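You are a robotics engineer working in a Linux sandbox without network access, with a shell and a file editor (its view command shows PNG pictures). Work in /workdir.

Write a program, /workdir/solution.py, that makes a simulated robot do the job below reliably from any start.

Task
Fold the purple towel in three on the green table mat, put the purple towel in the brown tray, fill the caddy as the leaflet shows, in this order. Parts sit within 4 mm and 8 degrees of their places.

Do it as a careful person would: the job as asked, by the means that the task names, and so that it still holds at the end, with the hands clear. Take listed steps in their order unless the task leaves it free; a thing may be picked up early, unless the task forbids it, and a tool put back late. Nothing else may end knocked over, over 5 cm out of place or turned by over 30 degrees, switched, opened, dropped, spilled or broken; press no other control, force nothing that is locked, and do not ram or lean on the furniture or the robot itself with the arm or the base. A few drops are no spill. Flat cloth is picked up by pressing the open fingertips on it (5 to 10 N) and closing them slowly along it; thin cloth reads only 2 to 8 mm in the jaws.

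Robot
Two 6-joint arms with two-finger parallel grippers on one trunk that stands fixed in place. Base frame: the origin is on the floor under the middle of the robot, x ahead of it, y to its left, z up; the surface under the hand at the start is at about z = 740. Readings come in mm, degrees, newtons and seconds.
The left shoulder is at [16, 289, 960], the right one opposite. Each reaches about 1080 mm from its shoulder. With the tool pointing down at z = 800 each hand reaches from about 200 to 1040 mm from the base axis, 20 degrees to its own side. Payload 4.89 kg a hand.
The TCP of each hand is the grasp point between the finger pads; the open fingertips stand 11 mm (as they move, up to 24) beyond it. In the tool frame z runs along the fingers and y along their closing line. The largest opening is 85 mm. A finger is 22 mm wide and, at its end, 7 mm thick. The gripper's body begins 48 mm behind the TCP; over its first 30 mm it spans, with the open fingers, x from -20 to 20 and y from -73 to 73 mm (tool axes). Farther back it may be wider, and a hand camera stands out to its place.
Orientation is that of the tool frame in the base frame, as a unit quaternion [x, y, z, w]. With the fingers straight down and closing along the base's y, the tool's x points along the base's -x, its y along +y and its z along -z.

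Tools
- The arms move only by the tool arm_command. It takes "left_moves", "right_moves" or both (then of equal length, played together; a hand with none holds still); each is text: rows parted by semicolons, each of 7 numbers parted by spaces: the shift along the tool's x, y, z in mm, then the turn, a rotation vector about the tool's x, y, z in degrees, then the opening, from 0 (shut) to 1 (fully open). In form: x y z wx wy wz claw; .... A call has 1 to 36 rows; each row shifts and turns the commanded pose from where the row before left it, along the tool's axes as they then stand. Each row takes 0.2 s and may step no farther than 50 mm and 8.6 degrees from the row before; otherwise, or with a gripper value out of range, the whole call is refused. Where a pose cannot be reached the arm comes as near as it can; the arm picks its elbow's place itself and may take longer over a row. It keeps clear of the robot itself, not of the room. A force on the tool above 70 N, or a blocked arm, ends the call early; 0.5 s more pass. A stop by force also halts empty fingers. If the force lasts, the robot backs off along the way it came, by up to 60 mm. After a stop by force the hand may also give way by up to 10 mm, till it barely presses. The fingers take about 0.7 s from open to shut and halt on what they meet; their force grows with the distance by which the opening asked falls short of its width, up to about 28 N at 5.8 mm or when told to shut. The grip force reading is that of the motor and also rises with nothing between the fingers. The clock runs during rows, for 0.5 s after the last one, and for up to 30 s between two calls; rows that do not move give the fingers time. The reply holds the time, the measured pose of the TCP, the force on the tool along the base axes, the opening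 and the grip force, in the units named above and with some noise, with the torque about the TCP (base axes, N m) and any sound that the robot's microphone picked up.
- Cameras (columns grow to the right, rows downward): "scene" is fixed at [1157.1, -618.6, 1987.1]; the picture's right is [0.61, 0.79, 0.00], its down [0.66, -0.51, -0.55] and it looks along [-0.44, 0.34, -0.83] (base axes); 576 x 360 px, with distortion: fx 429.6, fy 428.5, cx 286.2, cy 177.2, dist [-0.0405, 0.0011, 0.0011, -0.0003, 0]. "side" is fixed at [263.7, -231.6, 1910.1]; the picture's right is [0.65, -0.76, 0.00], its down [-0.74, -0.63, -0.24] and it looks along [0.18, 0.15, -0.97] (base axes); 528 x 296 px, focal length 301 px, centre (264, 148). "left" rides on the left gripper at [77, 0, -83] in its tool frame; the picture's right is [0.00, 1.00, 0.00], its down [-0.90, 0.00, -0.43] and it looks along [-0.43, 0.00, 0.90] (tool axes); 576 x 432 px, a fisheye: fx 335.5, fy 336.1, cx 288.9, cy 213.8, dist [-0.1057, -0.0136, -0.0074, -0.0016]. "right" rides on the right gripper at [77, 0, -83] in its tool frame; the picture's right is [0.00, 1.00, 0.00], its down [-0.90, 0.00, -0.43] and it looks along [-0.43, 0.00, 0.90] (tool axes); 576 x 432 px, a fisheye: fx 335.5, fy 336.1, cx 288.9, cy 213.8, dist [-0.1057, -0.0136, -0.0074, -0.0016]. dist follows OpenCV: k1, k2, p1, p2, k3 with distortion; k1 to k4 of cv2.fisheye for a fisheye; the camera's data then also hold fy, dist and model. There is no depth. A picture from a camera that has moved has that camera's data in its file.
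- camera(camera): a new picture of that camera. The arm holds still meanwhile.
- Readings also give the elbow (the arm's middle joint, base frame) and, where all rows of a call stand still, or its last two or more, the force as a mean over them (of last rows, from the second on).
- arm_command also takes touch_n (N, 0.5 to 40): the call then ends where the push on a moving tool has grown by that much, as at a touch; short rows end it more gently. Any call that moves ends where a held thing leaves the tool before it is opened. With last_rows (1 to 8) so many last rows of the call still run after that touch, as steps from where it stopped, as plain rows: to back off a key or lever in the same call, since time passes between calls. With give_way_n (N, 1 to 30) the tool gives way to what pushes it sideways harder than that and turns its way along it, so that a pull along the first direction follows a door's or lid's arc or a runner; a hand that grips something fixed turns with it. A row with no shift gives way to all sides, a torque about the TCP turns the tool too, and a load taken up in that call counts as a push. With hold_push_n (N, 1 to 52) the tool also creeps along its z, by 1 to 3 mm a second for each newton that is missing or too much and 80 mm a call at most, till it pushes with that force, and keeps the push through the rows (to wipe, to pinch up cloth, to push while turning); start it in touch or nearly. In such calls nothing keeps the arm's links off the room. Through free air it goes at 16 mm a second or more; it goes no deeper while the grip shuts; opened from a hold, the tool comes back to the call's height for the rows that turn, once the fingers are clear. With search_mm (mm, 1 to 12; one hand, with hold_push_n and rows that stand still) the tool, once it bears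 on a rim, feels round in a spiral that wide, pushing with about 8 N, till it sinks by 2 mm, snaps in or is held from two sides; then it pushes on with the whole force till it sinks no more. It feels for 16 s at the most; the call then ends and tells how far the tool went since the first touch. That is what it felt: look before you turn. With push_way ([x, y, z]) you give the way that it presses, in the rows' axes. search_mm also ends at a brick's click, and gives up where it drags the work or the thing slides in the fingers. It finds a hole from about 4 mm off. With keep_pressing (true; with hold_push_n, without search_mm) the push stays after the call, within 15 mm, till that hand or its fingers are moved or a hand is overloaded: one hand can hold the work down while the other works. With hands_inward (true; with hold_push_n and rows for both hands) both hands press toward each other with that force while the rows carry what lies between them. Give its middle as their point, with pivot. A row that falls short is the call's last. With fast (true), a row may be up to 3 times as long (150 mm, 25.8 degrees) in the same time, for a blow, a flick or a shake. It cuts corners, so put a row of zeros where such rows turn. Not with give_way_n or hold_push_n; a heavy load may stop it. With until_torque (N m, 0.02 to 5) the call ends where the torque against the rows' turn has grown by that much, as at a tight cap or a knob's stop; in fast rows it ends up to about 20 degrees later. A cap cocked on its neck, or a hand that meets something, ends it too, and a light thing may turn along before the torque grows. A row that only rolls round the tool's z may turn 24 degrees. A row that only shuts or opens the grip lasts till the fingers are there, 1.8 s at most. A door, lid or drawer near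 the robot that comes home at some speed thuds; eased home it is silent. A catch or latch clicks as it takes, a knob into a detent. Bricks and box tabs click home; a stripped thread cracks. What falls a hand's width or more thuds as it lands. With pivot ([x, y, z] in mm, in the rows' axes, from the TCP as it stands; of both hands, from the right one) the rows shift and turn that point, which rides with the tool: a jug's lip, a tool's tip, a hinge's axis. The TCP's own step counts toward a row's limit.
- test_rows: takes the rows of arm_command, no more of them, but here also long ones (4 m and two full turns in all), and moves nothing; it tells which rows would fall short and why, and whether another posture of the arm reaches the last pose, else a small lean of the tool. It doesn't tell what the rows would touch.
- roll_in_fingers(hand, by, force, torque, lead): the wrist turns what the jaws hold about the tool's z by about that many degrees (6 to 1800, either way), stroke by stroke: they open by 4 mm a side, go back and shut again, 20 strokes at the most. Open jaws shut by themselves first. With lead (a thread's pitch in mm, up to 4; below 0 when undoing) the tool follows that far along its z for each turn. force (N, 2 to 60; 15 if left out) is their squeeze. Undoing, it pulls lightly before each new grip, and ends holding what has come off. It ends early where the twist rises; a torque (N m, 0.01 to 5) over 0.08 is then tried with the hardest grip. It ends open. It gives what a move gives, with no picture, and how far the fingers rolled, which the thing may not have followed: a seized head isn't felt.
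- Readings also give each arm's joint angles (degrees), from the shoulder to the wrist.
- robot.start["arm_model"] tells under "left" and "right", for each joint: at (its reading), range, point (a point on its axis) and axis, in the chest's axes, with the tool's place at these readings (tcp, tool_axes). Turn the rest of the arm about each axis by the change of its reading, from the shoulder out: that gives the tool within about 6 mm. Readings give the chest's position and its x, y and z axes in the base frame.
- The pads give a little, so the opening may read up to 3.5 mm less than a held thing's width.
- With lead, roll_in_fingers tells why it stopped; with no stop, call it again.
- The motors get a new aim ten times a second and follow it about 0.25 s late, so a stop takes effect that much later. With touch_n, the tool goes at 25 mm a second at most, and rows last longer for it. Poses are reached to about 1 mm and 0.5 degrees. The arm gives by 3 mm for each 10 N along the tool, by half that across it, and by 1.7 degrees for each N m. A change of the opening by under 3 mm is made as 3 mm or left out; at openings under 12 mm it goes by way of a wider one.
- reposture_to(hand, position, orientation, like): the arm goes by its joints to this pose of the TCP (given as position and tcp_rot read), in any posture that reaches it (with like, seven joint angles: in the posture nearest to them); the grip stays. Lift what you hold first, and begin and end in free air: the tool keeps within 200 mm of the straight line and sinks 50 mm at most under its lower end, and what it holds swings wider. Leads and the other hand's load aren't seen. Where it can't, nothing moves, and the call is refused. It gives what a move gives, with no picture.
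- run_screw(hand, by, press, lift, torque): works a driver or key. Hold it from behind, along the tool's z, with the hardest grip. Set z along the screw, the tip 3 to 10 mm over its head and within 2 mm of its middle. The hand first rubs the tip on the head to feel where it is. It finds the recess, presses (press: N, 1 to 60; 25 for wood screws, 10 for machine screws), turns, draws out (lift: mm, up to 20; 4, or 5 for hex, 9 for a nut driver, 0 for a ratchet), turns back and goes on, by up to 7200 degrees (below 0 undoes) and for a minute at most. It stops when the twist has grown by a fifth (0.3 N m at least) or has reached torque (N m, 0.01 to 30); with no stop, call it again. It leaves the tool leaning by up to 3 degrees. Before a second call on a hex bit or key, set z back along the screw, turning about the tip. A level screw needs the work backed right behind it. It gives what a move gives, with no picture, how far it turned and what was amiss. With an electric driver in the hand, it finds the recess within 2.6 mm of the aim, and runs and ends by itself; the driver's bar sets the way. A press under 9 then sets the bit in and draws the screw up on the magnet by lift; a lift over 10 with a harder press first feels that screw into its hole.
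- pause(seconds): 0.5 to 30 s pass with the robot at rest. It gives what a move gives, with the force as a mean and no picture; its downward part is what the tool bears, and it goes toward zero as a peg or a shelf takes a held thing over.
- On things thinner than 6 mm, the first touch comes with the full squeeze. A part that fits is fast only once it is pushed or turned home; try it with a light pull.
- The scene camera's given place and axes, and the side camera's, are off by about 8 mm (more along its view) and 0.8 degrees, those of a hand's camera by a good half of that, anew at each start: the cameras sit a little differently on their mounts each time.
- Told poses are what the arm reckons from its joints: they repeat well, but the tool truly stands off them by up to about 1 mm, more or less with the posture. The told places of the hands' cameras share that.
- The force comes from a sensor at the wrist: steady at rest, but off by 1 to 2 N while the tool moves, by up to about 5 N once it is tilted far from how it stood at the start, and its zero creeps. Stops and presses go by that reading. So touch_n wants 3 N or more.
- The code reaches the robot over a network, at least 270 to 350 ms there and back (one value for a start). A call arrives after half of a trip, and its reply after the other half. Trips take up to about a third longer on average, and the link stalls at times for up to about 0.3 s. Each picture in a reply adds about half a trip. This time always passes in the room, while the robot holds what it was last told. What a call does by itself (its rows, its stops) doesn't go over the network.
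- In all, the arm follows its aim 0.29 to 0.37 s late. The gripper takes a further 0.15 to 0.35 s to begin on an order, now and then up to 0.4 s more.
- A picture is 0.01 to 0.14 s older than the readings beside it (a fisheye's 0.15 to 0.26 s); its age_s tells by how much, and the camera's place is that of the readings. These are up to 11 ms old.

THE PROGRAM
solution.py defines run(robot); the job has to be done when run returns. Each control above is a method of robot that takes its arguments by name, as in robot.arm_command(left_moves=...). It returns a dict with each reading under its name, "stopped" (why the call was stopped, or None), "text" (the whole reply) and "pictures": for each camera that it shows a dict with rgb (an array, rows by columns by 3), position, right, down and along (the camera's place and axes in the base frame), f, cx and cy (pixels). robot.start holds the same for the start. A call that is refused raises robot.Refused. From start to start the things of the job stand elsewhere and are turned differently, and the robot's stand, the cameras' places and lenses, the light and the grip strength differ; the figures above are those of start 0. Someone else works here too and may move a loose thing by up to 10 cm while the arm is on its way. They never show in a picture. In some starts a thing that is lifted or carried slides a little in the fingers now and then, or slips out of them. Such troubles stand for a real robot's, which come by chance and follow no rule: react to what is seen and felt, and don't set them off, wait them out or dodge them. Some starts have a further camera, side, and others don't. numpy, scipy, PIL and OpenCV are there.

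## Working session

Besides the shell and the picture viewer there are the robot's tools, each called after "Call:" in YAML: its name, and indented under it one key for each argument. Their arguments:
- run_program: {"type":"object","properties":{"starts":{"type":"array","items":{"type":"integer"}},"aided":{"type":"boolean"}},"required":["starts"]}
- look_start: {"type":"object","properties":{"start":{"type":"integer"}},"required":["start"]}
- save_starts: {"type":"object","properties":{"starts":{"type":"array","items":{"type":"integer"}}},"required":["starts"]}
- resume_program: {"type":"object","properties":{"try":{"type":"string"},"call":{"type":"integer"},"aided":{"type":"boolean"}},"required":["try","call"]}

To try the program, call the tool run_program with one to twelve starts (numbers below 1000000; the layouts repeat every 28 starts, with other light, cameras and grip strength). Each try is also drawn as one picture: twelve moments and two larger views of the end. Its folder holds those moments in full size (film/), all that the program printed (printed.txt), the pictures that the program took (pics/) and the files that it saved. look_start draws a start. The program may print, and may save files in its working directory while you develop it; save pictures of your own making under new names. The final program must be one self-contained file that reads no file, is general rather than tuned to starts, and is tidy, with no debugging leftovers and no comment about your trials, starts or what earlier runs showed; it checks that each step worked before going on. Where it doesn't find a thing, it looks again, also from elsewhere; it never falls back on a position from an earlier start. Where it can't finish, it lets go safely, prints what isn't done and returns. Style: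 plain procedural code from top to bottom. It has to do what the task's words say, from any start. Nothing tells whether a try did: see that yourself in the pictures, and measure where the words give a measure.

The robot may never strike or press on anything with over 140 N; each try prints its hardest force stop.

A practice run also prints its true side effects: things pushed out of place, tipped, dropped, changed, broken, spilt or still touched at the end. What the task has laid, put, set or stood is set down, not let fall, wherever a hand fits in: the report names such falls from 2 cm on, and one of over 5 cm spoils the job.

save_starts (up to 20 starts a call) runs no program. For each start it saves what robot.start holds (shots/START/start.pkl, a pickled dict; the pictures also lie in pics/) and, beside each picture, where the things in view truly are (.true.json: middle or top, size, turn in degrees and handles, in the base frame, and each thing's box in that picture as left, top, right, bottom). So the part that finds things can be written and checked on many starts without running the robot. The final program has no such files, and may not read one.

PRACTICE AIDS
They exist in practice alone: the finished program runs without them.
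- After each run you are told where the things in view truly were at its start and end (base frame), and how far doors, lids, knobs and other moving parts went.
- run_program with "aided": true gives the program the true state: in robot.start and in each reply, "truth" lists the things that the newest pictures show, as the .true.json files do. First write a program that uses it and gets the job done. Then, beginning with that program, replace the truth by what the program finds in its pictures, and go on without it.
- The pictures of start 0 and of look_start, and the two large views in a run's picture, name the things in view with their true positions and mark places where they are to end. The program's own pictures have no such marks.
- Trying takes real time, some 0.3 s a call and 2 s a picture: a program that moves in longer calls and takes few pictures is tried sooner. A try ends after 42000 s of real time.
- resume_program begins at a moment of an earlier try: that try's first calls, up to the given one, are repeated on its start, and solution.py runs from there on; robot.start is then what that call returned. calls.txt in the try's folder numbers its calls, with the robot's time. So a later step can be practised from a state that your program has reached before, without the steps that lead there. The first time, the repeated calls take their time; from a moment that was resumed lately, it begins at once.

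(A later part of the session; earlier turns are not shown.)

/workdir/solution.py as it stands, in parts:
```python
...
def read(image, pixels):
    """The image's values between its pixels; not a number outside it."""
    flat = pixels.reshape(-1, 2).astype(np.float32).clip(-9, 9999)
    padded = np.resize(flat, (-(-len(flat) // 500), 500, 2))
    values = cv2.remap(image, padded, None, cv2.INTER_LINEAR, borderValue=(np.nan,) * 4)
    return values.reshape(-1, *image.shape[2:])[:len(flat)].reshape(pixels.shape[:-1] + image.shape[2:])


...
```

```bash
cd /workdir && cat src/p7_towel.py
```

```text
# ---------------------------------------------------------------- seeing the towel
# The towel is a mask over a grid on the table. Its frame has x away from the robot and y along it to the left.

CELL = 2.0
PLANE = np.dstack(np.meshgrid(np.arange(100, 950, CELL), np.arange(-900, 500, CELL), [TABLE], indexing="ij"))


def square(size):
    return np.ones((int(size / CELL) + 1,) * 2, np.uint8)


def purple_patch(views, height):
    """The largest purple patch at a height over the table, and the points of its rim that are out of sight."""
    purple = np.fmax.reduce([sample(view, "purple", PLANE + height * UP) for view in views])
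    mask = cv2.morphologyEx((purple > 0.5).astype(np.uint8), cv2.MORPH_CLOSE, square(8))
    _, labels, stats, _ = cv2.connectedComponentsWithStats(cv2.morphologyEx(mask, cv2.MORPH_OPEN, square(8)))
    patch = (labels == 1 + np.r_[stats[1:, cv2.CC_STAT_AREA], 0].argmax()).astype(np.uint8)
    return patch, PLANE[(cv2.dilate(patch, square(8)) > patch) & np.isnan(purple)]


def cloth():
    return PLANE[state["towel"] > 0]


def towel_frame():
    """The pose of the smallest rectangle round the towel, and its size along that pose's x and y."""
    centre, _, yaw = cv2.minAreaRect(cloth()[:, :2].astype(np.float32))
    frame = at_height(centre, TABLE), turn(((yaw + 45) % 90 - 45) * UP)
    return frame, np.ptp(placed(inverse(frame), cloth()), axis=0)[:2] + CELL


def see_towel(height=7, target=None):
    """Look down on the towel till all of it has been seen. Returns its frame and size."""
    make_way("right")
    target = towel_frame()[0][0] if target is None else target
    elsewhere, views = iter(grid([430, 680], [-150, -520, 200], [TABLE])), []
    for _ in range(7):
        views += look("right", target, 470, 0, -12)
        patch, unseen = purple_patch(views, height) if views else (np.zeros(1), [])
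        if patch.sum() * CELL ** 2 < 15000:
            target = next(elsewhere, target)
        elif len(unseen) > 20:
            target = (unseen.mean(0) + PLANE[patch > 0].mean(0)) / 2
        else:
            state["towel"] = patch
            log_towel()  #DEV
            return towel_frame()
    require(False, "the towel was not found")


def towel_unmoved(hand, height):
    """Whether the cloth round a hand lies as it was last seen."""
    purple = sample(picture(hand), "purple", PLANE + height * UP)
    inside, near = cv2.erode(state["towel"], square(28)) > 0, cv2.dilate(state["towel"], square(28)) > 0
    changed = ((purple < 0.3) & inside) | ((purple > 0.7) & ~near)
    area = (np.linalg.norm((PLANE[changed] - aim(hand)[0])[:, :2], axis=1) < 115).sum() * CELL ** 2
    log("   changed area", area)  #DEV
    return area < 1300


def corner_holds(frame, side):
    """Where the left and right hand pinch the near and far corner of one end (1 left, -1 right), as rows x, y."""
    x, y, _ = placed(inverse(frame), cloth()).T
    holds = []
    for outward in (-1, 1):
        corner = (outward * x + side * y).argmax()
        across = outward * (np.max(outward * x[abs(y - y[corner] + 20 * side) < 10]) - 22)
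        holds.append((across, side * (np.max(side * y[abs(x - across) < 4]) - 20)))
    return np.array(holds).T


# ---------------------------------------------------------------- folding

PINCH_OPENING, PINCH_HEIGHT = 34.0, 29.0


def pair(frame, xs, ys, z, lean=0.0):
    """Poses of both hands over the towel; a positive lean tips their tops to the right."""
    return {hand: compose(frame, (np.array([x, y, z]), turn([lean, 0, 0]) @ down()))
            for hand, x, y in zip(HANDS, xs, np.broadcast_to(ys, 2))}


def together(*pairs, opening=None, rows=1):
    return {hand: [to(*within_reach(hand, *poses[hand]), opening, rows) for poses in pairs] for hand in HANDS}


def both(*waypoints):
    return dict.fromkeys(HANDS, waypoints)


def touch_cloth(frame, xs, ys):
    """Bring both hands' fingertips down to the cloth. True if it still lies there as it was seen."""
    above = {hand: (*pose, PINCH_OPENING) for hand, pose in pair(frame, xs, ys, CLEAR - TABLE).items()}
    if travel(above):
        require(rest_both() and not travel(above), "the hands do not get to the towel")
    if move(together(pair(frame, xs, ys, PINCH_HEIGHT + 25), pair(frame, xs, ys, PINCH_HEIGHT + 22)), 20):
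        return False
    move(together(pair(frame, xs, ys, PINCH_HEIGHT + 1)), 5, touch_n=4)
    return towel_unmoved("right", 5)


def raise_hands(opening=None):
    move({hand: [to(p + 3 * UP, opening=opening, rows=3), to(rows=2), to(*within_reach(hand, at_height(p, CLEAR), R))]
          for hand, (p, R, _) in state["aim"].items()}, 30)
    state["held"] = dict.fromkeys(HANDS)


def has_room(frame, xs, ys, left_out=()):
    """Whether both hands can come down on the towel here."""
    low, high = pair(frame, xs, ys, PINCH_HEIGHT), pair(frame, xs, ys, CLEAR - TABLE)
    return (min(arm_room(low), arm_room(high)) > 0
            and all(hand_gap(pose, PINCH_OPENING, bodies("board", *left_out)) > 6 for pose in low.values()))


def way_in(frame, xs, ys, side, left_out=()):
    """How far in from an end of the towel the hands first have room."""
    way = next((s for s in range(0, 250, 5) if has_room(frame, xs, ys - side * s, left_out)), None)
    require(way is not None, "the hands have no room over the towel")
    return way


def slide_towel(side, distance):
    """Press on the towel as near to one end as the hands can go, and slide it toward that end."""
    for _ in range(3):
        frame = towel_frame()[0]
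        xs, ys = corner_holds(frame, side)
        ys = ys + side * (distance - 25)
        ys = ys - side * way_in(frame, xs, ys, side)
        log("SLIDE", side, distance, ys)  #DEV
        pressed = touch_cloth(frame, xs, ys - side * distance)
        if pressed:
            move({hand: [to(rows=6), to(aim(hand)[0] + side * distance * frame[1][:, 1])] for hand in HANDS}, 6,
                 hold_push_n=5)
        raise_hands()
        see_towel()
        if pressed:
            return


def pinch_end(side):
    """Pinch up both corners of one end of the towel. Returns its frame and the holds."""
    for attempt in range(6):
        frame = towel_frame()[0]
        xs, ys = corner_holds(frame, side)
        lacking = way_in(frame, xs, ys, side)
        log("PINCH", side, xs, ys, lacking)  #DEV
        if lacking:
            slide_towel(-side, lacking + 12)
            continue
        if touch_cloth(frame, xs, ys):
            stopped = move(both(to(rows=5), to(opening=0, rows=8), to(rows=2)), hold_push_n=7 + attempt / 2)
            if not stopped and all(2.2 < width(hand) < 16 for hand in HANDS):
                state["held"] = dict.fromkeys(HANDS, "towel")
                return frame, xs, ys
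        raise_hands(PINCH_OPENING)
        see_towel()
    require(False, "the towel's corners could not be pinched up")


def lay_back(frame, xs, ys):
    """Bring a held end down to where it was taken up, spread the pinches and let go."""
    move(together(pair(frame, xs, ys, PINCH_HEIGHT + 25), pair(frame, xs, ys, PINCH_HEIGHT + 4)), 25)
    move(together(pair(frame, xs, ys, PINCH_HEIGHT + 1), opening=45, rows=8), 25)
    raise_hands()


def lay_over(frame, xs, ys, lean):
    """Let go of an end that has been brought over, and stroke its hem flat with the open fingers."""
    onward, z = -np.sign(lean), PINCH_HEIGHT + 17
    move(both(to(opening=25, rows=3), to(rows=2)))
    move(together(pair(frame, xs, ys + 10 * onward, z - 2, 0.75 * lean), pair(frame, xs, ys + 60 * onward, z), rows=3), 30)
    raise_hands()


def carry_over(side, third):
    """Fold one end over the middle third in an arc. True if both corners stayed in the fingers all the way."""
    frame, xs, ys = pinch_end(side)
    landing = ys - 2 * third + 100 if side > 0 else corner_holds(frame, 1)[1] - 8
    lean = side * next((a for a in (30, 25, 20, 15) if arm_room(pair(frame, xs, landing - 20 * side, 40, side * a)) > 0), 10)
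    radius = (landing - ys) / 2
    arc = [pair(frame, xs, ys + radius * (1 - np.cos(np.pi * s)),
                PINCH_HEIGHT + 10 * s + 0.7 * abs(radius.mean()) * np.sin(np.pi * s), lean * s) for s in np.arange(1, 16) / 15]
    log("ARC", side, lean, radius)  #DEV
    swing_over(together(*arc), 30)
    come = np.argmin([np.linalg.norm(poses["right"][0] - aim("right")[0]) for poses in arc])
    if come >= len(arc) - 2:
        move(together(arc[-1]), 30)
        lay_over(frame, xs, landing, lean)
        return True
    move(together(*arc[come::-1]), 25)
    lay_back(frame, xs, ys)
    return False


def hang_out(side, length):
    """Lift the towel by one end till a spoilt fold at the other end falls open, and lay it down again."""
    frame, xs, ys = pinch_end(side)
    tops = (pair(frame, xs, ys - side * (z - 60), z, lean)
            for z in np.arange(0.85 * length + 70, 100, -15) for lean in (0, 20, 40))
    top = next((poses for poses in tops if arm_room(poses) > 5), pair(frame, xs, ys, 100))
    log("HANG", side, top["right"][0], top["right"][1][:, 2])  #DEV
    move(together(pair(frame, xs, ys - side * 20, 80), top, top, rows=4), 25)
    lay_back(frame, xs, ys)


def lies_square(length):
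    """Whether the towel was last seen as a full rectangle of about this length."""
    size = towel_frame()[1]
    log("SQUARE?", length, size, len(cloth()) * CELL ** 2 / size.prod())  #DEV
    return abs(size[1] - length) < 28 and size.prod() - len(cloth()) * CELL ** 2 < 14 * size.sum()


def fold_third(side, thirds, third):
    """Fold in one end of the towel, which is so many thirds long by now."""
    length = towel_frame()[1][1]
    for attempt in range(7):
        if attempt and not lies_square(length - 8) and not lies_square(thirds * third - 12):
            hang_out(-side, thirds * third)
            see_towel()
            continue
        brought_over = carry_over(side, third)
        see_towel()
        if brought_over and (lies_square(length - third) or lies_square((thirds - 1) * third)):
            return
    require(False, "the towel would not lie folded")


def uncover_left_end():
    """Take the parts off the towel, and slide its left end out from the caddy and off whatever it hides."""
    frame, (depth, length) = towel_frame()
    xs, end = np.array([-1, 1]) * (depth / 2 - 22), length / 2 - 20
    slide = way_in(frame, xs, end, 1, PARTS)
    slide = 100 if any(name not in state["things"] for name in PARTS) else slide + 12 * (slide > 0)
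    spread = placed(frame, grid(np.arange(-depth / 2, depth / 2, 5), np.arange(-length / 2, length / 2, 5), [5]))
    hands = [gripper_points(pose, PINCH_OPENING) for pose in pair(frame, xs, end - slide, PINCH_HEIGHT).values()]
    clear(np.vstack([spread, *hands]))
    if slide:
        see_towel()
        slide_towel(-1, slide)
    for name in PARTS:
        if name not in state["things"]:
            search(name, placed(frame, np.array([0, end, 0])))
    clear(np.vstack([spread, *hands]))


def fold_towel():
    views = [make_view(picture, name if name in HANDS else None) for name, picture in state["reply"]["pictures"].items()]
    glimpsed = PLANE[purple_patch(views, 5)[0] > 0]
    centre = glimpsed.mean(0) if len(glimpsed) else PLANE.mean((0, 1))
    state["table end"] = centre[1] - TABLE_END
    frame, (depth, length) = see_towel(5, centre)
    state["table end"] = frame[0][1] - TABLE_END
    find_tray(placed(frame, np.array([0, -length / 2 - 150, 0])))
    survey(placed(frame, np.array([-20, length / 2 + 115, 0])))
    uncover_left_end()
    see_towel()
    fold_third(1, 3, length / 3)
    rucked = 2 * length / 3 - towel_frame()[1][1]
    if rucked > 22:
        slide_towel(1, rucked + 12)
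    fold_third(-1, 2, length / 3)


# ---------------------------------------------------------------- the towel into the tray

def find_tray(centre):
    make_way("right")
    views = look("right", centre, 480, 0, -12)
    if not (views and note("tray", detect(views, "tray", centre, (150, 170)))):
        search("tray", centre)
    p, R = state["things"]["tray"]
    return at_height(p, TABLE), turn(((heading(R[:, 0]) + 90) % 180 - 90) * UP)


def along(frame, end, steps):
    """Poses of the right hand from steps (x, height, tilt) on a frame's x axis, mirrored for the near end (-1).

    The tool tilts less, or leans to the left, where the arm needs it.
    """
    changes = sorted(itertools.product(range(-60, 31, 3), range(0, 31, 3)), key=lambda c: abs(c[0]) + 2 * c[1])
    poses = []
    for x, z, tilt in steps:
        options = (compose(frame, (np.array([end * x, 0, z]), turn([-lean, 0, 0]) @ down(0, end * (tilt + change))))
                   for change, lean in changes)
        poses.append(next((pose for pose in options if arm_room({"right": pose}) > 3), None))
    return poses


def through(poses):
    require(all(poses), "the arm has no room to move the folded towel")
    return {"right": [to(*pose) for pose in poses]}


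LIFTING = ((95, 110, 25), (15, 240, 55), (15, 325, 60))
LAYING = ((-130, 325, 60), (-130, 275, 60), (-95, 235, 55), (42, 100, 20), (87, 73, 10))


def pinch_packet(end, force):
    """Take the folded towel by all its layers, at the middle of one end. Returns a frame behind that hold, or None."""
    frame = towel_frame()[0]
    x, y, _ = placed(inverse(frame), cloth()).T
    hold = np.percentile(end * x, 98) - 30
    frame = placed(frame, np.array([end * (hold - 117), np.median(y[abs(end * x - hold) < 10]), 0])), frame[1]
    above, near, touching = along(frame, end, [(117, z, 0) for z in (CLEAR - TABLE, 75, 24)])
    require(above and not travel({"right": (*above, 85.0)}), "the hand does not get to the folded towel")
    move(through([near]), 20)
    move(through([touching]), 5, touch_n=5)
    if towel_unmoved("right", 15):
        move({"right": [to(rows=4), to(opening=0, rows=14), to(rows=2)]}, hold_push_n=force)
        if width("right") > 10:
            state["held"]["right"] = "towel"
            return frame
    return None


def let_packet_go():
    """Open the fingers along the cloth, which spreads what they had gathered, and raise them."""
    (p, R, _), gathered = aim("right"), max(width("right"), 11)
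    spreading = [to(p + (tip_reach(gathered) - tip_reach(w)) * R[:, 2], opening=w) for w in np.linspace(gathered, 85, 12)]
    move({"right": spreading + [to(rows=2), to(at_height(p, max(CLEAR, p[2])))]}, 30)
    state["held"]["right"] = None


def towel_to_tray():
    for attempt in range(5):
        tray = find_tray(middle("tray"))
        end = 1 if np.hypot(*(tray[0] - state["base"]["right"])[:2]) > 535 else -1
        see_towel(15)
        frame = pinch_packet(end, 8 + attempt)
        laying = along(tray, end, LAYING)
        log("CARRY", end, frame and frame[0], laying[0][1][:, 2])  #DEV
        if frame:
            move(through(along(frame, end, LIFTING) + laying[:1] * 8), 30)
        if frame and width("right") > 5:
            picture("right"); log_towel(False); log("HANGS", placed(inverse(tray), np.array(TRUTH["purple towel"]["own_corners"])).astype(int).tolist() if TRUTH else "")  #DEV
            move(through(laying), 20)
            move(through(along(tray, end, [(117, 45, 0)])), 7)
            move({"right": [to(rows=3)]}, hold_push_n=7)
        let_packet_go()
        see_towel(20, at_height(aim("right")[0] - 100 * end * tray[1][:, 0], TABLE))
        log("IN TRAY", compose(inverse(tray), towel_frame()[0])[0], placed(inverse(tray), cloth()).min(0), placed(inverse(tray), cloth()).max(0))  #DEV
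        if (abs(placed(inverse(tray), cloth())[:, :2]) < (190, 120)).all(1).mean() > 0.9:
            return
    require(False, "the towel does not lie in the tray")
```

```bash
cd /workdir && python3 dev/build.py && python3 -c "import ast;ast.parse(open('solution.py').read())" && nproc && cat dev/tl.sh dev/ll.sh dev/build.py && ls dev
```

```text
1508 lines
2
#!/bin/bash
for d in "$@"; do echo "## $d"; grep -E "FORCED|REAL|^ARC|HANG|SLIDE|SQUARE|NO WAY|left the tool|out of reach|blocked|STOPPED|CARRY|IN TRAY|NUDGE" $d/log.txt | sed -E 's/ e \[[^]]*\]//g; s/ F \[[^]]*\]//g; s/out of reach .*can: //; s/: the held thing.*//; s/  +/ /g' | cut -c1-150 | tr '\n' '|'; echo; done
#!/bin/bash
d=$(ls -d /workdir/runs/* | tail -1); echo $d; date
grep -v -E "   view|calibrate|detect" $d/log.txt | sed -E 's/ e \[[^]]*\]//g' | cut -c1-${1:-230}
# build.py [final | extra dev file]
import sys,glob,re
final=sys.argv[1:]==['final']
fs=sorted(glob.glob('/workdir/src/p*.py'))
if not final: fs=fs[:1]+['/workdir/src/dev.py']+fs[1:]+['/workdir/dev/%s.py'%a for a in sys.argv[1:]]
t='\n\n\n'.join(open(f).read().strip('\n') for f in fs)+'\n'
if final: t=''.join(l for l in t.splitlines(True) if '#DEV' not in l)
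compile(t,'s','exec'); open('/workdir/solution.py','w').write(t); print(len(t.splitlines()),'lines')
an7.py
build.py
collect.py
e1.py
e2.py
e3.py
e4.py
e5.py
e6.py
e7.py
ed.py
kin.py
last.sh
lib0.py
ll.sh
mont.py
pinches.py
shot.py
summ.py
summ2.py
t_fold.py
t_parts.py
t_towel.py
tb.py
tb2.py
tl.sh
tt.py
tv1.py
v.py
vl.py
x1.py
x2.py
x3.py
x4.py
```

Call:
run_program:
  starts: [1,2,6,8,23,24,5,12,13,14,19,25]
  aided: true

```text
start 1: the program ran to its end; ended at 528 s after 224 calls; force stops 0; side effects: none; picture: runs/035_start1/film.png
truly, at the start (base frame, mm): purple towel middle [605.0, -259.0, 743.0], its own corners [[449.0, -482.0, 746.0], [747.0, -486.0, 743.0], [755.0, -44.0, 745.0], [457.0, -41.0, 743.0]], 100% lying open; green table mat top [605.0, -260.0, 740.0], turned -90.0 degrees; tray top [612.0, -629.0, 745.0], turned -99.0 degrees; white soap caddy middle [697.0, 3.0, 759.0], turned -57.0 degrees; slatted drainer middle [459.0, 175.0, 756.0], turned 110.0 degrees; pink soap middle [519.0, 27.0, 757.0], turned 114.0 degrees; small orange bottle middle [527.0, -54.0, 781.0], turned -73.0 degrees; small green bottle middle [580.0, 4.0, 784.0], turned -53.0 degrees; small blue bottle middle [605.0, 146.0, 784.0], turned 93.0 degrees; caddy board middle [601.0, 91.0, 744.0], turned -89.0 degrees; brown tray middle [612.0, -629.0, 754.0], turned -99.0 degrees; green linen box middle [760.0, 270.0, 775.0], turned -90.0 degrees
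truly, at the end (base frame, mm): purple towel middle [617.0, -640.0, 760.0], its own corners [[476.0, -549.0, 761.0], [752.0, -603.0, 761.0], [752.0, -678.0, 783.0], [471.0, -619.0, 760.0]], 30% lying open; green table mat top [605.0, -260.0, 740.0], turned -90.0 degrees; tray top [612.0, -629.0, 745.0], turned -99.0 degrees; white soap caddy middle [698.0, 4.0, 759.0], turned -57.0 degrees; slatted drainer middle [677.0, -9.0, 765.0], turned 123.0 degrees; pink soap middle [677.0, -8.0, 782.0], turned 122.0 degrees; small orange bottle middle [702.0, 60.0, 793.0], turned -87.0 degrees; small green bottle middle [726.0, 22.0, 793.0], turned -34.0 degrees; small blue bottle middle [751.0, -16.0, 793.0], turned 37.0 degrees; brown tray middle [612.0, -629.0, 754.0], turned -99.0 degrees; green linen box middle [760.0, 270.0, 775.0], turned -90.0 degrees
Done: the towel lies folded in the tray and the caddy is filled.

start 2: the program ran to its end; ended at 515 s after 225 calls; force stops 0; side effects: none; picture: runs/035_start2/film.png
truly, at the start (base frame, mm): purple towel middle [605.0, -159.0, 743.0], its own corners [[449.0, -383.0, 744.0], [747.0, -386.0, 743.0], [755.0, 56.0, 745.0], [457.0, 59.0, 743.0]], 100% lying open; green table mat top [605.0, -160.0, 740.0], turned -90.0 degrees; tray top [602.0, -544.0, 745.0], turned -79.0 degrees; white soap caddy middle [710.0, 136.0, 759.0], turned 154.0 degrees; slatted drainer middle [444.0, 288.0, 754.0], turned -74.0 degrees; pink soap middle [517.0, 29.0, 755.0], turned -8.0 degrees; small orange bottle middle [491.0, 98.0, 784.0], turned 84.0 degrees; small green bottle middle [586.0, 100.0, 784.0], turned -100.0 degrees; small blue bottle middle [613.0, 267.0, 784.0], turned 24.0 degrees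; green linen box middle [750.0, 372.0, 775.0], turned -89.0 degrees; brown tray middle [602.0, -544.0, 754.0], turned -79.0 degrees; caddy board middle [577.0, 182.0, 744.0], turned -90.0 degrees
truly, at the end (base frame, mm): purple towel middle [605.0, -557.0, 760.0], its own corners [[445.0, -530.0, 762.0], [716.0, -475.0, 760.0], [748.0, -565.0, 754.0], [471.0, -634.0, 755.0]], 29% lying open; green table mat top [605.0, -160.0, 740.0], turned -90.0 degrees; tray top [602.0, -545.0, 745.0], turned -79.0 degrees; white soap caddy middle [710.0, 136.0, 759.0], turned 154.0 degrees; slatted drainer middle [720.0, 158.0, 765.0], turned -26.0 degrees; pink soap middle [721.0, 158.0, 782.0], turned -25.0 degrees; small orange bottle middle [736.0, 86.0, 793.0], turned 88.0 degrees; small green bottle middle [695.0, 106.0, 793.0], turned -108.0 degrees; small blue bottle middle [655.0, 125.0, 793.0], turned 30.0 degrees; brown tray middle [602.0, -545.0, 754.0], turned -79.0 degrees; green linen box middle [750.0, 372.0, 775.0], turned -89.0 degrees; caddy board middle [577.0, 182.0, 744.0], turned -90.0 degrees
Done: the towel lies folded in the tray and the caddy is filled.

start 6: the program ran to its end; ended at 471 s after 217 calls; force stops 0; side effects: none; picture: runs/035_start6/film.png
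truly, at the start (base frame, mm): purple towel middle [605.0, -209.0, 743.0], its own corners [[449.0, -433.0, 744.0], [747.0, -436.0, 743.0], [755.0, 6.0, 745.0], [457.0, 9.0, 743.0]], 100% lying open; green table mat top [605.0, -210.0, 740.0], turned -90.0 degrees; tray top [602.0, -614.0, 745.0], turned -103.0 degrees; white soap caddy middle [715.0, 124.0, 759.0], turned 169.0 degrees; slatted drainer middle [529.0, 227.0, 756.0], turned -74.0 degrees; pink soap middle [511.0, 109.0, 757.0], turned 172.0 degrees; small orange bottle middle [596.0, 89.0, 784.0], turned -74.0 degrees; small green bottle middle [632.0, -19.0, 781.0], turned -116.0 degrees; small blue bottle middle [445.0, 50.0, 776.0], turned -146.0 degrees; caddy board middle [638.0, 141.0, 744.0], turned -91.0 degrees; green linen box middle [733.0, 324.0, 775.0], turned -88.0 degrees; brown tray middle [602.0, -614.0, 754.0], turned -103.0 degrees
truly, at the end (base frame, mm): purple towel middle [606.0, -614.0, 760.0], its own corners [[484.0, -503.0, 761.0], [731.0, -583.0, 748.0], [734.0, -668.0, 753.0], [450.0, -624.0, 754.0]], 30% lying open; green table mat top [605.0, -210.0, 740.0], turned -90.0 degrees; tray top [602.0, -614.0, 745.0], turned -103.0 degrees; white soap caddy middle [714.0, 123.0, 759.0], turned 169.0 degrees; slatted drainer middle [718.0, 148.0, 765.0], turned -11.0 degrees; pink soap middle [719.0, 147.0, 782.0], turned 169.0 degrees; small orange bottle middle [751.0, 81.0, 793.0], turned -71.0 degrees; small green bottle middle [707.0, 90.0, 793.0], turned -156.0 degrees; small blue bottle middle [663.0, 99.0, 793.0], turned -144.0 degrees; brown tray middle [602.0, -614.0, 754.0], turned -103.0 degrees; green linen box middle [733.0, 324.0, 775.0], turned -88.0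 degrees
Done: the towel lies folded in the tray and the caddy is filled.

start 8: the program ran to its end; ended at 962 s after 378 calls; force stops 0; side effects: none; picture: runs/035_start8/film.png
truly, at the start (base frame, mm): purple towel middle [554.0, -159.0, 746.0], its own corners [[405.0, -375.0, 771.0], [694.0, -387.0, 743.0], [703.0, 55.0, 744.0], [410.0, 51.0, 756.0]], 99% lying open; green table mat top [555.0, -160.0, 740.0], turned -90.0 degrees; tray top [565.0, -483.0, 745.0], turned -105.0 degrees; white soap caddy middle [658.0, 169.0, 759.0], turned -91.0 degrees; slatted drainer middle [403.0, 252.0, 753.0], turned -91.0 degrees; pink soap middle [451.0, 27.0, 749.0], turned -134.0 degrees; small orange bottle middle [575.0, 35.0, 758.0], turned -3.0 degrees; small green bottle middle [493.0, 131.0, 784.0], turned 1.0 degrees; small blue bottle middle [504.0, 228.0, 784.0], turned -136.0 degrees; caddy board middle [557.0, 172.0, 744.0], turned -91.0 degrees; green linen box middle [688.0, 373.0, 775.0], turned -89.0 degrees; brown tray middle [565.0, -483.0, 754.0], turned -105.0 degrees
truly, at the end (base frame, mm): purple towel middle [561.0, -511.0, 761.0], its own corners [[428.0, -439.0, 766.0], [713.0, -473.0, 775.0], [692.0, -588.0, 756.0], [412.0, -522.0, 754.0]], 28% lying open; green table mat top [555.0, -160.0, 740.0], turned -90.0 degrees; tray top [569.0, -509.0, 745.0], turned -99.0 degrees; white soap caddy middle [658.0, 169.0, 759.0], turned -91.0 degrees; slatted drainer middle [633.0, 170.0, 765.0], turned -91.0 degrees; pink soap middle [634.0, 169.0, 782.0], turned -91.0 degrees; small orange bottle middle [692.0, 214.0, 793.0], turned -91.0 degrees; small green bottle middle [692.0, 169.0, 793.0], turned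 -1.0 degrees; small blue bottle middle [691.0, 123.0, 793.0], turned 165.0 degrees; brown tray middle [569.0, -509.0, 754.0], turned -99.0 degrees; green linen box middle [688.0, 373.0, 775.0], turned -89.0 degrees; caddy board middle [557.0, 172.0, 744.0], turned -91.0 degrees
Done: the towel lies folded in the tray and the caddy is filled.

start 23: the program ran to its end; ended at 754 s after 255 calls; force stops 0; side effects: none; picture: runs/035_start23/film.png
truly, at the start (base frame, mm): purple towel middle [554.0, -209.0, 747.0], its own corners [[408.0, -426.0, 764.0], [698.0, -427.0, 766.0], [703.0, 5.0, 744.0], [410.0, 2.0, 761.0]], 98% lying open; green table mat top [555.0, -210.0, 740.0], turned -90.0 degrees; tray top [560.0, -514.0, 745.0], turned -105.0 degrees; white soap caddy middle [675.0, 98.0, 759.0], turned 34.0 degrees; slatted drainer middle [378.0, 166.0, 753.0], turned 120.0 degrees; pink soap middle [456.0, -19.0, 749.0], turned -171.0 degrees; small orange bottle middle [471.0, 121.0, 784.0], turned 65.0 degrees; small green bottle middle [549.0, 4.0, 757.0], turned 1.0 degrees; small blue bottle middle [522.0, 193.0, 784.0], turned -108.0 degrees; caddy board middle [546.0, 135.0, 744.0], turned -89.0 degrees; brown tray middle [560.0, -514.0, 754.0], turned -105.0 degrees; green linen box middle [710.0, 320.0, 775.0], turned -90.0 degrees; leaflet middle [928.0, -75.0, 873.0], turned -82.0 degrees; teal t-shirt middle [890.0, -713.0, 770.0], its own corners (two of the hem, then the upper outer ends) [[836.0, -729.0, 741.0], [848.0, -667.0, 741.0], [872.0, -617.0, 741.0], [935.0, -731.0, 741.0]], the middle of its top edge [878.0, -662.0, 773.0], 21% lying open
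truly, at the end (base frame, mm): purple towel middle [473.0, -55.0, 747.0], its own corners [[387.0, -300.0, 743.0], [672.0, -222.0, 743.0], [549.0, 181.0, 754.0], [302.0, 107.0, 697.0]], 97% lying open; green table mat top [555.0, -210.0, 740.0], turned -90.0 degrees; tray top [561.0, -549.0, 745.0], turned -98.0 degrees; white soap caddy middle [675.0, 98.0, 759.0], turned 34.0 degrees; slatted drainer middle [379.0, 166.0, 753.0], turned 120.0 degrees; pink soap middle [451.0, 274.0, 749.0], turned -180.0 degrees; small orange bottle middle [467.0, 104.0, 761.0], turned 176.0 degrees; small green bottle middle [564.0, 104.0, 761.0], turned -13.0 degrees; small blue bottle middle [522.0, 193.0, 784.0], turned -108.0 degrees; brown tray middle [561.0, -549.0, 754.0], turned -98.0 degrees; green linen box middle [710.0, 320.0, 775.0], turned -90.0 degrees; caddy board middle [546.0, 135.0, 744.0], turned -89.0 degrees
Stopped because the towel would not lie folded. Not done: fold the towel, put it in the tray, fill the caddy.

start 24: the program ran to its end; ended at 521 s after 234 calls; force stops 0; side effects: none; picture: runs/035_start24/film.png
truly, at the start (base frame, mm): purple towel middle [555.0, -109.0, 743.0], its own corners [[399.0, -333.0, 744.0], [697.0, -336.0, 743.0], [705.0, 106.0, 745.0], [407.0, 109.0, 743.0]], 100% lying open; green table mat top [555.0, -110.0, 740.0], turned -90.0 degrees; tray top [555.0, -534.0, 745.0], turned -90.0 degrees; white soap caddy middle [675.0, 139.0, 759.0], turned 95.0 degrees; slatted drainer middle [444.0, 261.0, 756.0], turned -47.0 degrees; pink soap middle [559.0, 150.0, 757.0], turned -58.0 degrees; small orange bottle middle [545.0, 83.0, 781.0], turned 148.0 degrees; small green bottle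 middle [417.0, 76.0, 781.0], turned -10.0 degrees; small blue bottle middle [525.0, 337.0, 776.0], turned 104.0 degrees; caddy board middle [587.0, 211.0, 744.0], turned -90.0 degrees; brown tray middle [555.0, -534.0, 754.0], turned -90.0 degrees; green linen box middle [678.0, 402.0, 775.0], turned -95.0 degrees
truly, at the end (base frame, mm): purple towel middle [551.0, -537.0, 763.0], its own corners [[402.0, -481.0, 750.0], [693.0, -479.0, 758.0], [691.0, -567.0, 754.0], [407.0, -566.0, 750.0]], 26% lying open; green table mat top [555.0, -110.0, 740.0], turned -90.0 degrees; tray top [555.0, -534.0, 745.0], turned -90.0 degrees; white soap caddy middle [675.0, 139.0, 759.0], turned 95.0 degrees; slatted drainer middle [701.0, 140.0, 765.0], turned -85.0 degrees; pink soap middle [702.0, 142.0, 782.0], turned -85.0 degrees; small orange bottle middle [645.0, 91.0, 793.0], turned 92.0 degrees; small green bottle middle [641.0, 136.0, 793.0], turned -4.0 degrees; small blue bottle middle [638.0, 181.0, 793.0], turned 50.0 degrees; brown tray middle [555.0, -534.0, 754.0], turned -90.0 degrees; green linen box middle [678.0, 402.0, 775.0], turned -95.0 degrees; caddy board middle [587.0, 211.0, 744.0], turned -90.0 degrees; banded pack of pillowcases middle [478.0, -886.0, 967.0], turned 179.0 degrees; banded pack of pillowcases middle [478.0, -886.0, 932.0], turned -178.0 degrees; banded pack of pillowcases middle [478.0, -886.0, 897.0], turned -178.0 degrees
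Done: the towel lies folded in the tray and the caddy is filled.

start 5: the program ran to its end; ended at 638 s after 225 calls; force stops 0; side effects: none; picture: runs/035_start5/film.png
truly, at the start (base frame, mm): purple towel middle [405.0, -209.0, 743.0], its own corners [[249.0, -433.0, 744.0], [547.0, -436.0, 743.0], [555.0, 6.0, 745.0], [257.0, 9.0, 743.0]], 100% lying open; green table mat top [405.0, -210.0, 740.0], turned -90.0 degrees; tray top [396.0, -591.0, 745.0], turned -82.0 degrees; white soap caddy middle [511.0, 142.0, 759.0], turned -90.0 degrees; slatted drainer middle [268.0, 227.0, 753.0], turned 175.0 degrees; pink soap middle [316.0, 119.0, 757.0], turned -14.0 degrees; small orange bottle middle [419.0, 33.0, 776.0], turned 157.0 degrees; small green bottle middle [338.0, 40.0, 776.0], turned 112.0 degrees; small blue bottle middle [342.0, 222.0, 784.0], turned 63.0 degrees; caddy board middle [419.0, 143.0, 744.0], turned -90.0 degrees; green linen box middle [560.0, 320.0, 775.0], turned -90.0 degrees; leaflet middle [745.0, -185.0, 873.0], turned -105.0 degrees; teal t-shirt middle [740.0, -713.0, 770.0], its own corners (two of the hem, then the upper outer ends) [[686.0, -729.0, 741.0], [699.0, -666.0, 741.0], [722.0, -617.0, 741.0], [785.0, -730.0, 741.0]], the middle of its top edge [728.0, -662.0, 773.0], 21% lying open; brown tray middle [396.0, -591.0, 754.0], turned -82.0 degrees
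truly, at the end (base frame, mm): purple towel middle [469.0, -186.0, 743.0], its own corners [[257.0, -345.0, 743.0], [534.0, -434.0, 743.0], [676.0, -26.0, 743.0], [393.0, 57.0, 754.0]], 100% lying open; green table mat top [405.0, -210.0, 740.0], turned -90.0 degrees; tray top [396.0, -591.0, 745.0], turned -82.0 degrees; white soap caddy middle [511.0, 143.0, 759.0], turned -90.0 degrees; slatted drainer middle [268.0, 227.0, 753.0], turned 175.0 degrees; pink soap middle [316.0, 119.0, 757.0], turned -14.0 degrees; small orange bottle middle [392.0, 169.0, 784.0], turned 156.0 degrees; small green bottle middle [338.0, 40.0, 776.0], turned 112.0 degrees; small blue bottle middle [342.0, 222.0, 784.0], turned 63.0 degrees; brown tray middle [396.0, -591.0, 754.0], turned -82.0 degrees; green linen box middle [560.0, 320.0, 775.0], turned -90.0 degrees; caddy board middle [419.0, 143.0, 744.0], turned -90.0 degrees; leaflet middle [745.0, -185.0, 873.0], turned -105.0 degrees
Stopped because the towel would not lie folded. Not done: fold the towel, put it in the tray, fill the caddy.

start 12: the program ran to its end; ended at 497 s after 218 calls; force stops 0; side effects: none; picture: runs/035_start12/film.png
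truly, at the start (base frame, mm): purple towel middle [555.0, -109.0, 743.0], its own corners [[399.0, -333.0, 744.0], [697.0, -336.0, 743.0], [705.0, 106.0, 745.0], [407.0, 109.0, 743.0]], 100% lying open; green table mat top [555.0, -110.0, 740.0], turned -90.0 degrees; tray top [562.0, -470.0, 745.0], turned -86.0 degrees; white soap caddy middle [695.0, 214.0, 759.0], turned -88.0 degrees; slatted drainer middle [376.0, 289.0, 755.0], turned 36.0 degrees; pink soap middle [559.0, 204.0, 757.0], turned 165.0 degrees; small orange bottle middle [484.0, 82.0, 781.0], turned -62.0 degrees; small green bottle middle [562.0, 88.0, 781.0], turned -98.0 degrees; small blue bottle middle [568.0, 313.0, 784.0], turned -35.0 degrees; caddy board middle [540.0, 235.0, 744.0], turned -90.0 degrees; brown tray middle [562.0, -470.0, 754.0], turned -86.0 degrees; green linen box middle [710.0, 420.0, 775.0], turned -90.0 degrees; leaflet middle [922.0, 57.0, 873.0], turned -75.0 degrees
truly, at the end (base frame, mm): purple towel middle [563.0, -470.0, 759.0], its own corners [[405.0, -440.0, 748.0], [692.0, -377.0, 760.0], [706.0, -522.0, 757.0], [418.0, -515.0, 755.0]], 32% lying open; green table mat top [555.0, -110.0, 740.0], turned -90.0 degrees; tray top [562.0, -470.0, 745.0], turned -86.0 degrees; white soap caddy middle [695.0, 214.0, 759.0], turned -88.0 degrees; slatted drainer middle [670.0, 213.0, 769.0], turned 92.0 degrees; pink soap middle [676.0, 213.0, 785.0], turned -88.0 degrees; small orange bottle middle [731.0, 260.0, 788.0], turned -108.0 degrees; small green bottle middle [733.0, 215.0, 788.0], turned -96.0 degrees; small blue bottle middle [735.0, 170.0, 788.0], turned -93.0 degrees; brown tray middle [562.0, -470.0, 754.0], turned -86.0 degrees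; caddy board middle [540.0, 235.0, 744.0], turned -90.0 degrees; green linen box middle [710.0, 420.0, 775.0], turned -90.0 degrees; banded pack of pillowcases middle [478.0, -886.0, 967.0], turned 179.0 degrees; banded pack of pillowcases middle [478.0, -886.0, 932.0], turned -178.0 degrees; banded pack of pillowcases middle [477.0, -886.0, 897.0], turned -178.0 degrees
Done: the towel lies folded in the tray and the caddy is filled.

start 13: the program ran to its end; ended at 720 s after 276 calls; force stops 0; side effects: none; picture: runs/035_start13/film.png
truly, at the start (base frame, mm): purple towel middle [505.0, -209.0, 743.0], its own corners [[349.0, -433.0, 744.0], [647.0, -436.0, 743.0], [655.0, 6.0, 744.0], [357.0, 9.0, 743.0]], 100% lying open; green table mat top [505.0, -210.0, 740.0], turned -90.0 degrees; tray top [509.0, -591.0, 745.0], turned -78.0 degrees; white soap caddy middle [635.0, 137.0, 759.0], turned -2.0 degrees; slatted drainer middle [352.0, 223.0, 756.0], turned 73.0 degrees; pink soap middle [476.0, 61.0, 757.0], turned -98.0 degrees; small orange bottle middle [420.0, -21.0, 781.0], turned 119.0 degrees; small green bottle middle [546.0, -14.0, 757.0], turned 180.0 degrees; small blue bottle middle [328.0, 47.0, 784.0], turned 87.0 degrees; brown tray middle [509.0, -591.0, 754.0], turned -78.0 degrees; caddy board middle [475.0, 139.0, 744.0], turned -88.0 degrees; green linen box middle [660.0, 320.0, 775.0], turned -90.0 degrees; leaflet middle [876.0, -125.0, 873.0], turned -94.0 degrees
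truly, at the end (base frame, mm): purple towel middle [504.0, -599.0, 761.0], its own corners [[368.0, -629.0, 803.0], [647.0, -548.0, 781.0], [653.0, -623.0, 757.0], [372.0, -653.0, 757.0]], 26% lying open; green table mat top [505.0, -210.0, 740.0], turned -90.0 degrees; tray top [509.0, -591.0, 745.0], turned -78.0 degrees; white soap caddy middle [635.0, 138.0, 758.0], turned -2.0 degrees; slatted drainer middle [637.0, 111.0, 764.0], turned 178.0 degrees; pink soap middle [637.0, 113.0, 782.0], turned 178.0 degrees; small orange bottle middle [595.0, 174.0, 797.0], turned 132.0 degrees; small green bottle middle [640.0, 172.0, 792.0], turned -151.0 degrees; small blue bottle middle [684.0, 170.0, 787.0], turned 84.0 degrees; brown tray middle [509.0, -591.0, 754.0], turned -78.0 degrees; green linen box middle [660.0, 320.0, 775.0], turned -90.0 degrees; caddy board middle [474.0, 139.0, 744.0], turned -88.0 degrees
Done: the towel lies folded in the tray and the caddy is filled.

start 14: the program ran to its end; ended at 549 s after 228 calls; force stops 0; side effects: none; picture: runs/035_start14/film.png
truly, at the start (base frame, mm): purple towel middle [405.0, -159.0, 743.0], its own corners [[249.0, -383.0, 744.0], [547.0, -386.0, 743.0], [555.0, 56.0, 745.0], [257.0, 59.0, 743.0]], 100% lying open; green table mat top [405.0, -160.0, 740.0], turned -90.0 degrees; tray top [423.0, -556.0, 745.0], turned -83.0 degrees; white soap caddy middle [500.0, 182.0, 759.0], turned -92.0 degrees; slatted drainer middle [303.0, 260.0, 756.0], turned 24.0 degrees; pink soap middle [329.0, 117.0, 757.0], turned -121.0 degrees; small orange bottle middle [431.0, 28.0, 781.0], turned -104.0 degrees; small green bottle middle [340.0, 49.0, 781.0], turned -60.0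 degrees; small blue bottle middle [397.0, 247.0, 784.0], turned 175.0 degrees; leaflet middle [754.0, -2.0, 873.0], turned -71.0 degrees; caddy board middle [408.0, 184.0, 744.0], turned -92.0 degrees; brown tray middle [423.0, -556.0, 754.0], turned -83.0 degrees; teal t-shirt middle [740.0, -663.0, 770.0], its own corners (two of the hem, then the upper outer ends) [[686.0, -679.0, 741.0], [698.0, -617.0, 741.0], [722.0, -567.0, 741.0], [785.0, -681.0, 741.0]], the middle of its top edge [728.0, -612.0, 773.0], 21% lying open; green linen box middle [560.0, 370.0, 775.0], turned -90.0 degrees
truly, at the end (base frame, mm): purple towel middle [419.0, -556.0, 760.0], its own corners [[263.0, -514.0, 749.0], [548.0, -481.0, 784.0], [559.0, -607.0, 756.0], [278.0, -601.0, 749.0]], 29% lying open; green table mat top [405.0, -160.0, 740.0], turned -90.0 degrees; tray top [423.0, -556.0, 745.0], turned -83.0 degrees; white soap caddy middle [493.0, 184.0, 759.0], turned -91.0 degrees; slatted drainer middle [466.0, 186.0, 765.0], turned 89.0 degrees; pink soap middle [466.0, 186.0, 782.0], turned -91.0 degrees; small orange bottle middle [527.0, 228.0, 793.0], turned -123.0 degrees; small green bottle middle [526.0, 184.0, 793.0], turned -62.0 degrees; small blue bottle middle [525.0, 138.0, 793.0], turned -128.0 degrees; brown tray middle [423.0, -556.0, 754.0], turned -83.0 degrees; green linen box middle [560.0, 370.0, 775.0], turned -90.0 degrees; caddy board middle [408.0, 184.0, 744.0], turned -92.0 degrees; teal t-shirt middle [740.0, -663.0, 770.0], its own corners (two of the hem, then the upper outer ends) [[686.0, -679.0, 741.0], [698.0, -617.0, 741.0], [722.0, -567.0, 741.0], [785.0, -681.0, 741.0]], the middle of its top edge [728.0, -612.0, 773.0], 21% lying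 open
Done: the towel lies folded in the tray and the caddy is filled.

start 19: the program ran to its end; ended at 625 s after 262 calls; force stops 0; side effects: none; picture: runs/035_start19/film.png
truly, at the start (base frame, mm): purple towel middle [605.0, -209.0, 743.0], its own corners [[449.0, -433.0, 744.0], [747.0, -436.0, 743.0], [755.0, 6.0, 744.0], [457.0, 9.0, 743.0]], 100% lying open; green table mat top [605.0, -210.0, 740.0], turned -90.0 degrees; tray top [618.0, -591.0, 745.0], turned -95.0 degrees; white soap caddy middle [749.0, 98.0, 759.0], turned -109.0 degrees; slatted drainer middle [476.0, 220.0, 756.0], turned 71.0 degrees; pink soap middle [546.0, 130.0, 757.0], turned -27.0 degrees; small orange bottle middle [621.0, 1.0, 781.0], turned 153.0 degrees; small green bottle middle [469.0, 74.0, 784.0], turned 39.0 degrees; small blue bottle middle [399.0, 138.0, 753.0], turned -90.0 degrees; caddy board middle [590.0, 135.0, 744.0], turned -90.0 degrees; green linen box middle [737.0, 313.0, 775.0], turned -90.0 degrees
truly, at the end (base frame, mm): purple towel middle [623.0, -582.0, 761.0], its own corners [[491.0, -484.0, 772.0], [752.0, -548.0, 755.0], [754.0, -629.0, 754.0], [471.0, -617.0, 756.0]], 28% lying open; green table mat top [605.0, -210.0, 740.0], turned -90.0 degrees; tray top [618.0, -591.0, 745.0], turned -95.0 degrees; white soap caddy middle [750.0, 98.0, 759.0], turned -109.0 degrees; slatted drainer middle [727.0, 105.0, 767.0], turned 71.0 degrees; pink soap middle [729.0, 105.0, 784.0], turned -109.0 degrees; small orange bottle middle [799.0, 129.0, 788.0], turned -122.0 degrees; small green bottle middle [785.0, 86.0, 789.0], turned 35.0 degrees; small blue bottle middle [770.0, 45.0, 791.0], turned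 -6.0 degrees; brown tray middle [618.0, -591.0, 754.0], turned -95.0 degrees; green linen box middle [737.0, 313.0, 775.0], turned -90.0 degrees; caddy board middle [590.0, 135.0, 744.0], turned -90.0 degrees
Done: the towel lies folded in the tray and the caddy is filled.

start 25: the program ran to its end; ended at 914 s after 411 calls; force stops 0; side effects: none; picture: runs/035_start25/film.png
truly, at the start (base frame, mm): purple towel middle [405.0, -159.0, 743.0], its own corners [[249.0, -383.0, 744.0], [547.0, -386.0, 743.0], [555.0, 56.0, 745.0], [257.0, 59.0, 743.0]], 100% lying open; green table mat top [405.0, -160.0, 740.0], turned -90.0 degrees; tray top [395.0, -546.0, 745.0], turned -90.0 degrees; white soap caddy middle [529.0, 132.0, 759.0], turned 176.0 degrees; slatted drainer middle [246.0, 268.0, 755.0], turned -46.0 degrees; pink soap middle [301.0, 156.0, 757.0], turned 107.0 degrees; small orange bottle middle [271.0, 20.0, 781.0], turned -100.0 degrees; small green bottle middle [385.0, 114.0, 784.0], turned -162.0 degrees; small blue bottle middle [378.0, 242.0, 784.0], turned 129.0 degrees; leaflet middle [751.0, -138.0, 873.0], turned -86.0 degrees; green linen box middle [555.0, 364.0, 775.0], turned -90.0 degrees; caddy board middle [390.0, 185.0, 744.0], turned -90.0 degrees; teal t-shirt middle [740.0, -663.0, 770.0], its own corners (two of the hem, then the upper outer ends) [[686.0, -679.0, 741.0], [698.0, -617.0, 741.0], [722.0, -567.0, 741.0], [785.0, -681.0, 741.0]], the middle of its top edge [728.0, -612.0, 773.0], 21% lying open; brown tray middle [395.0, -546.0, 754.0], turned -90.0 degrees
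truly, at the end (base frame, mm): purple towel middle [392.0, -547.0, 760.0], its own corners [[239.0, -502.0, 751.0], [532.0, -472.0, 762.0], [531.0, -606.0, 759.0], [257.0, -573.0, 752.0]], 29% lying open; green table mat top [405.0, -160.0, 740.0], turned -90.0 degrees; tray top [395.0, -546.0, 745.0], turned -90.0 degrees; white soap caddy middle [529.0, 132.0, 759.0], turned 176.0 degrees; slatted drainer middle [532.0, 157.0, 765.0], turned -4.0 degrees; pink soap middle [377.0, 157.0, 757.0], turned -180.0 degrees; small orange bottle middle [338.0, 237.0, 784.0], turned -136.0 degrees; small green bottle middle [416.0, 237.0, 784.0], turned -169.0 degrees; small blue bottle middle [482.0, 101.0, 793.0], turned 139.0 degrees; brown tray middle [395.0, -546.0, 754.0], turned -90.0 degrees; green linen box middle [555.0, 364.0, 775.0], turned -90.0 degrees; caddy board middle [390.0, 185.0, 744.0], turned -90.0 degrees; teal t-shirt middle [740.0, -663.0, 770.0], its own corners (two of the hem, then the upper outer ends) [[686.0, -679.0, 741.0], [698.0, -617.0, 741.0], [722.0, -567.0, 741.0], [785.0, -681.0, 741.0]], the middle of its top edge [728.0, -612.0, 773.0], 21% lying open
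Stopped because the drainer does not sit in its place. Not done: fill the caddy.
```

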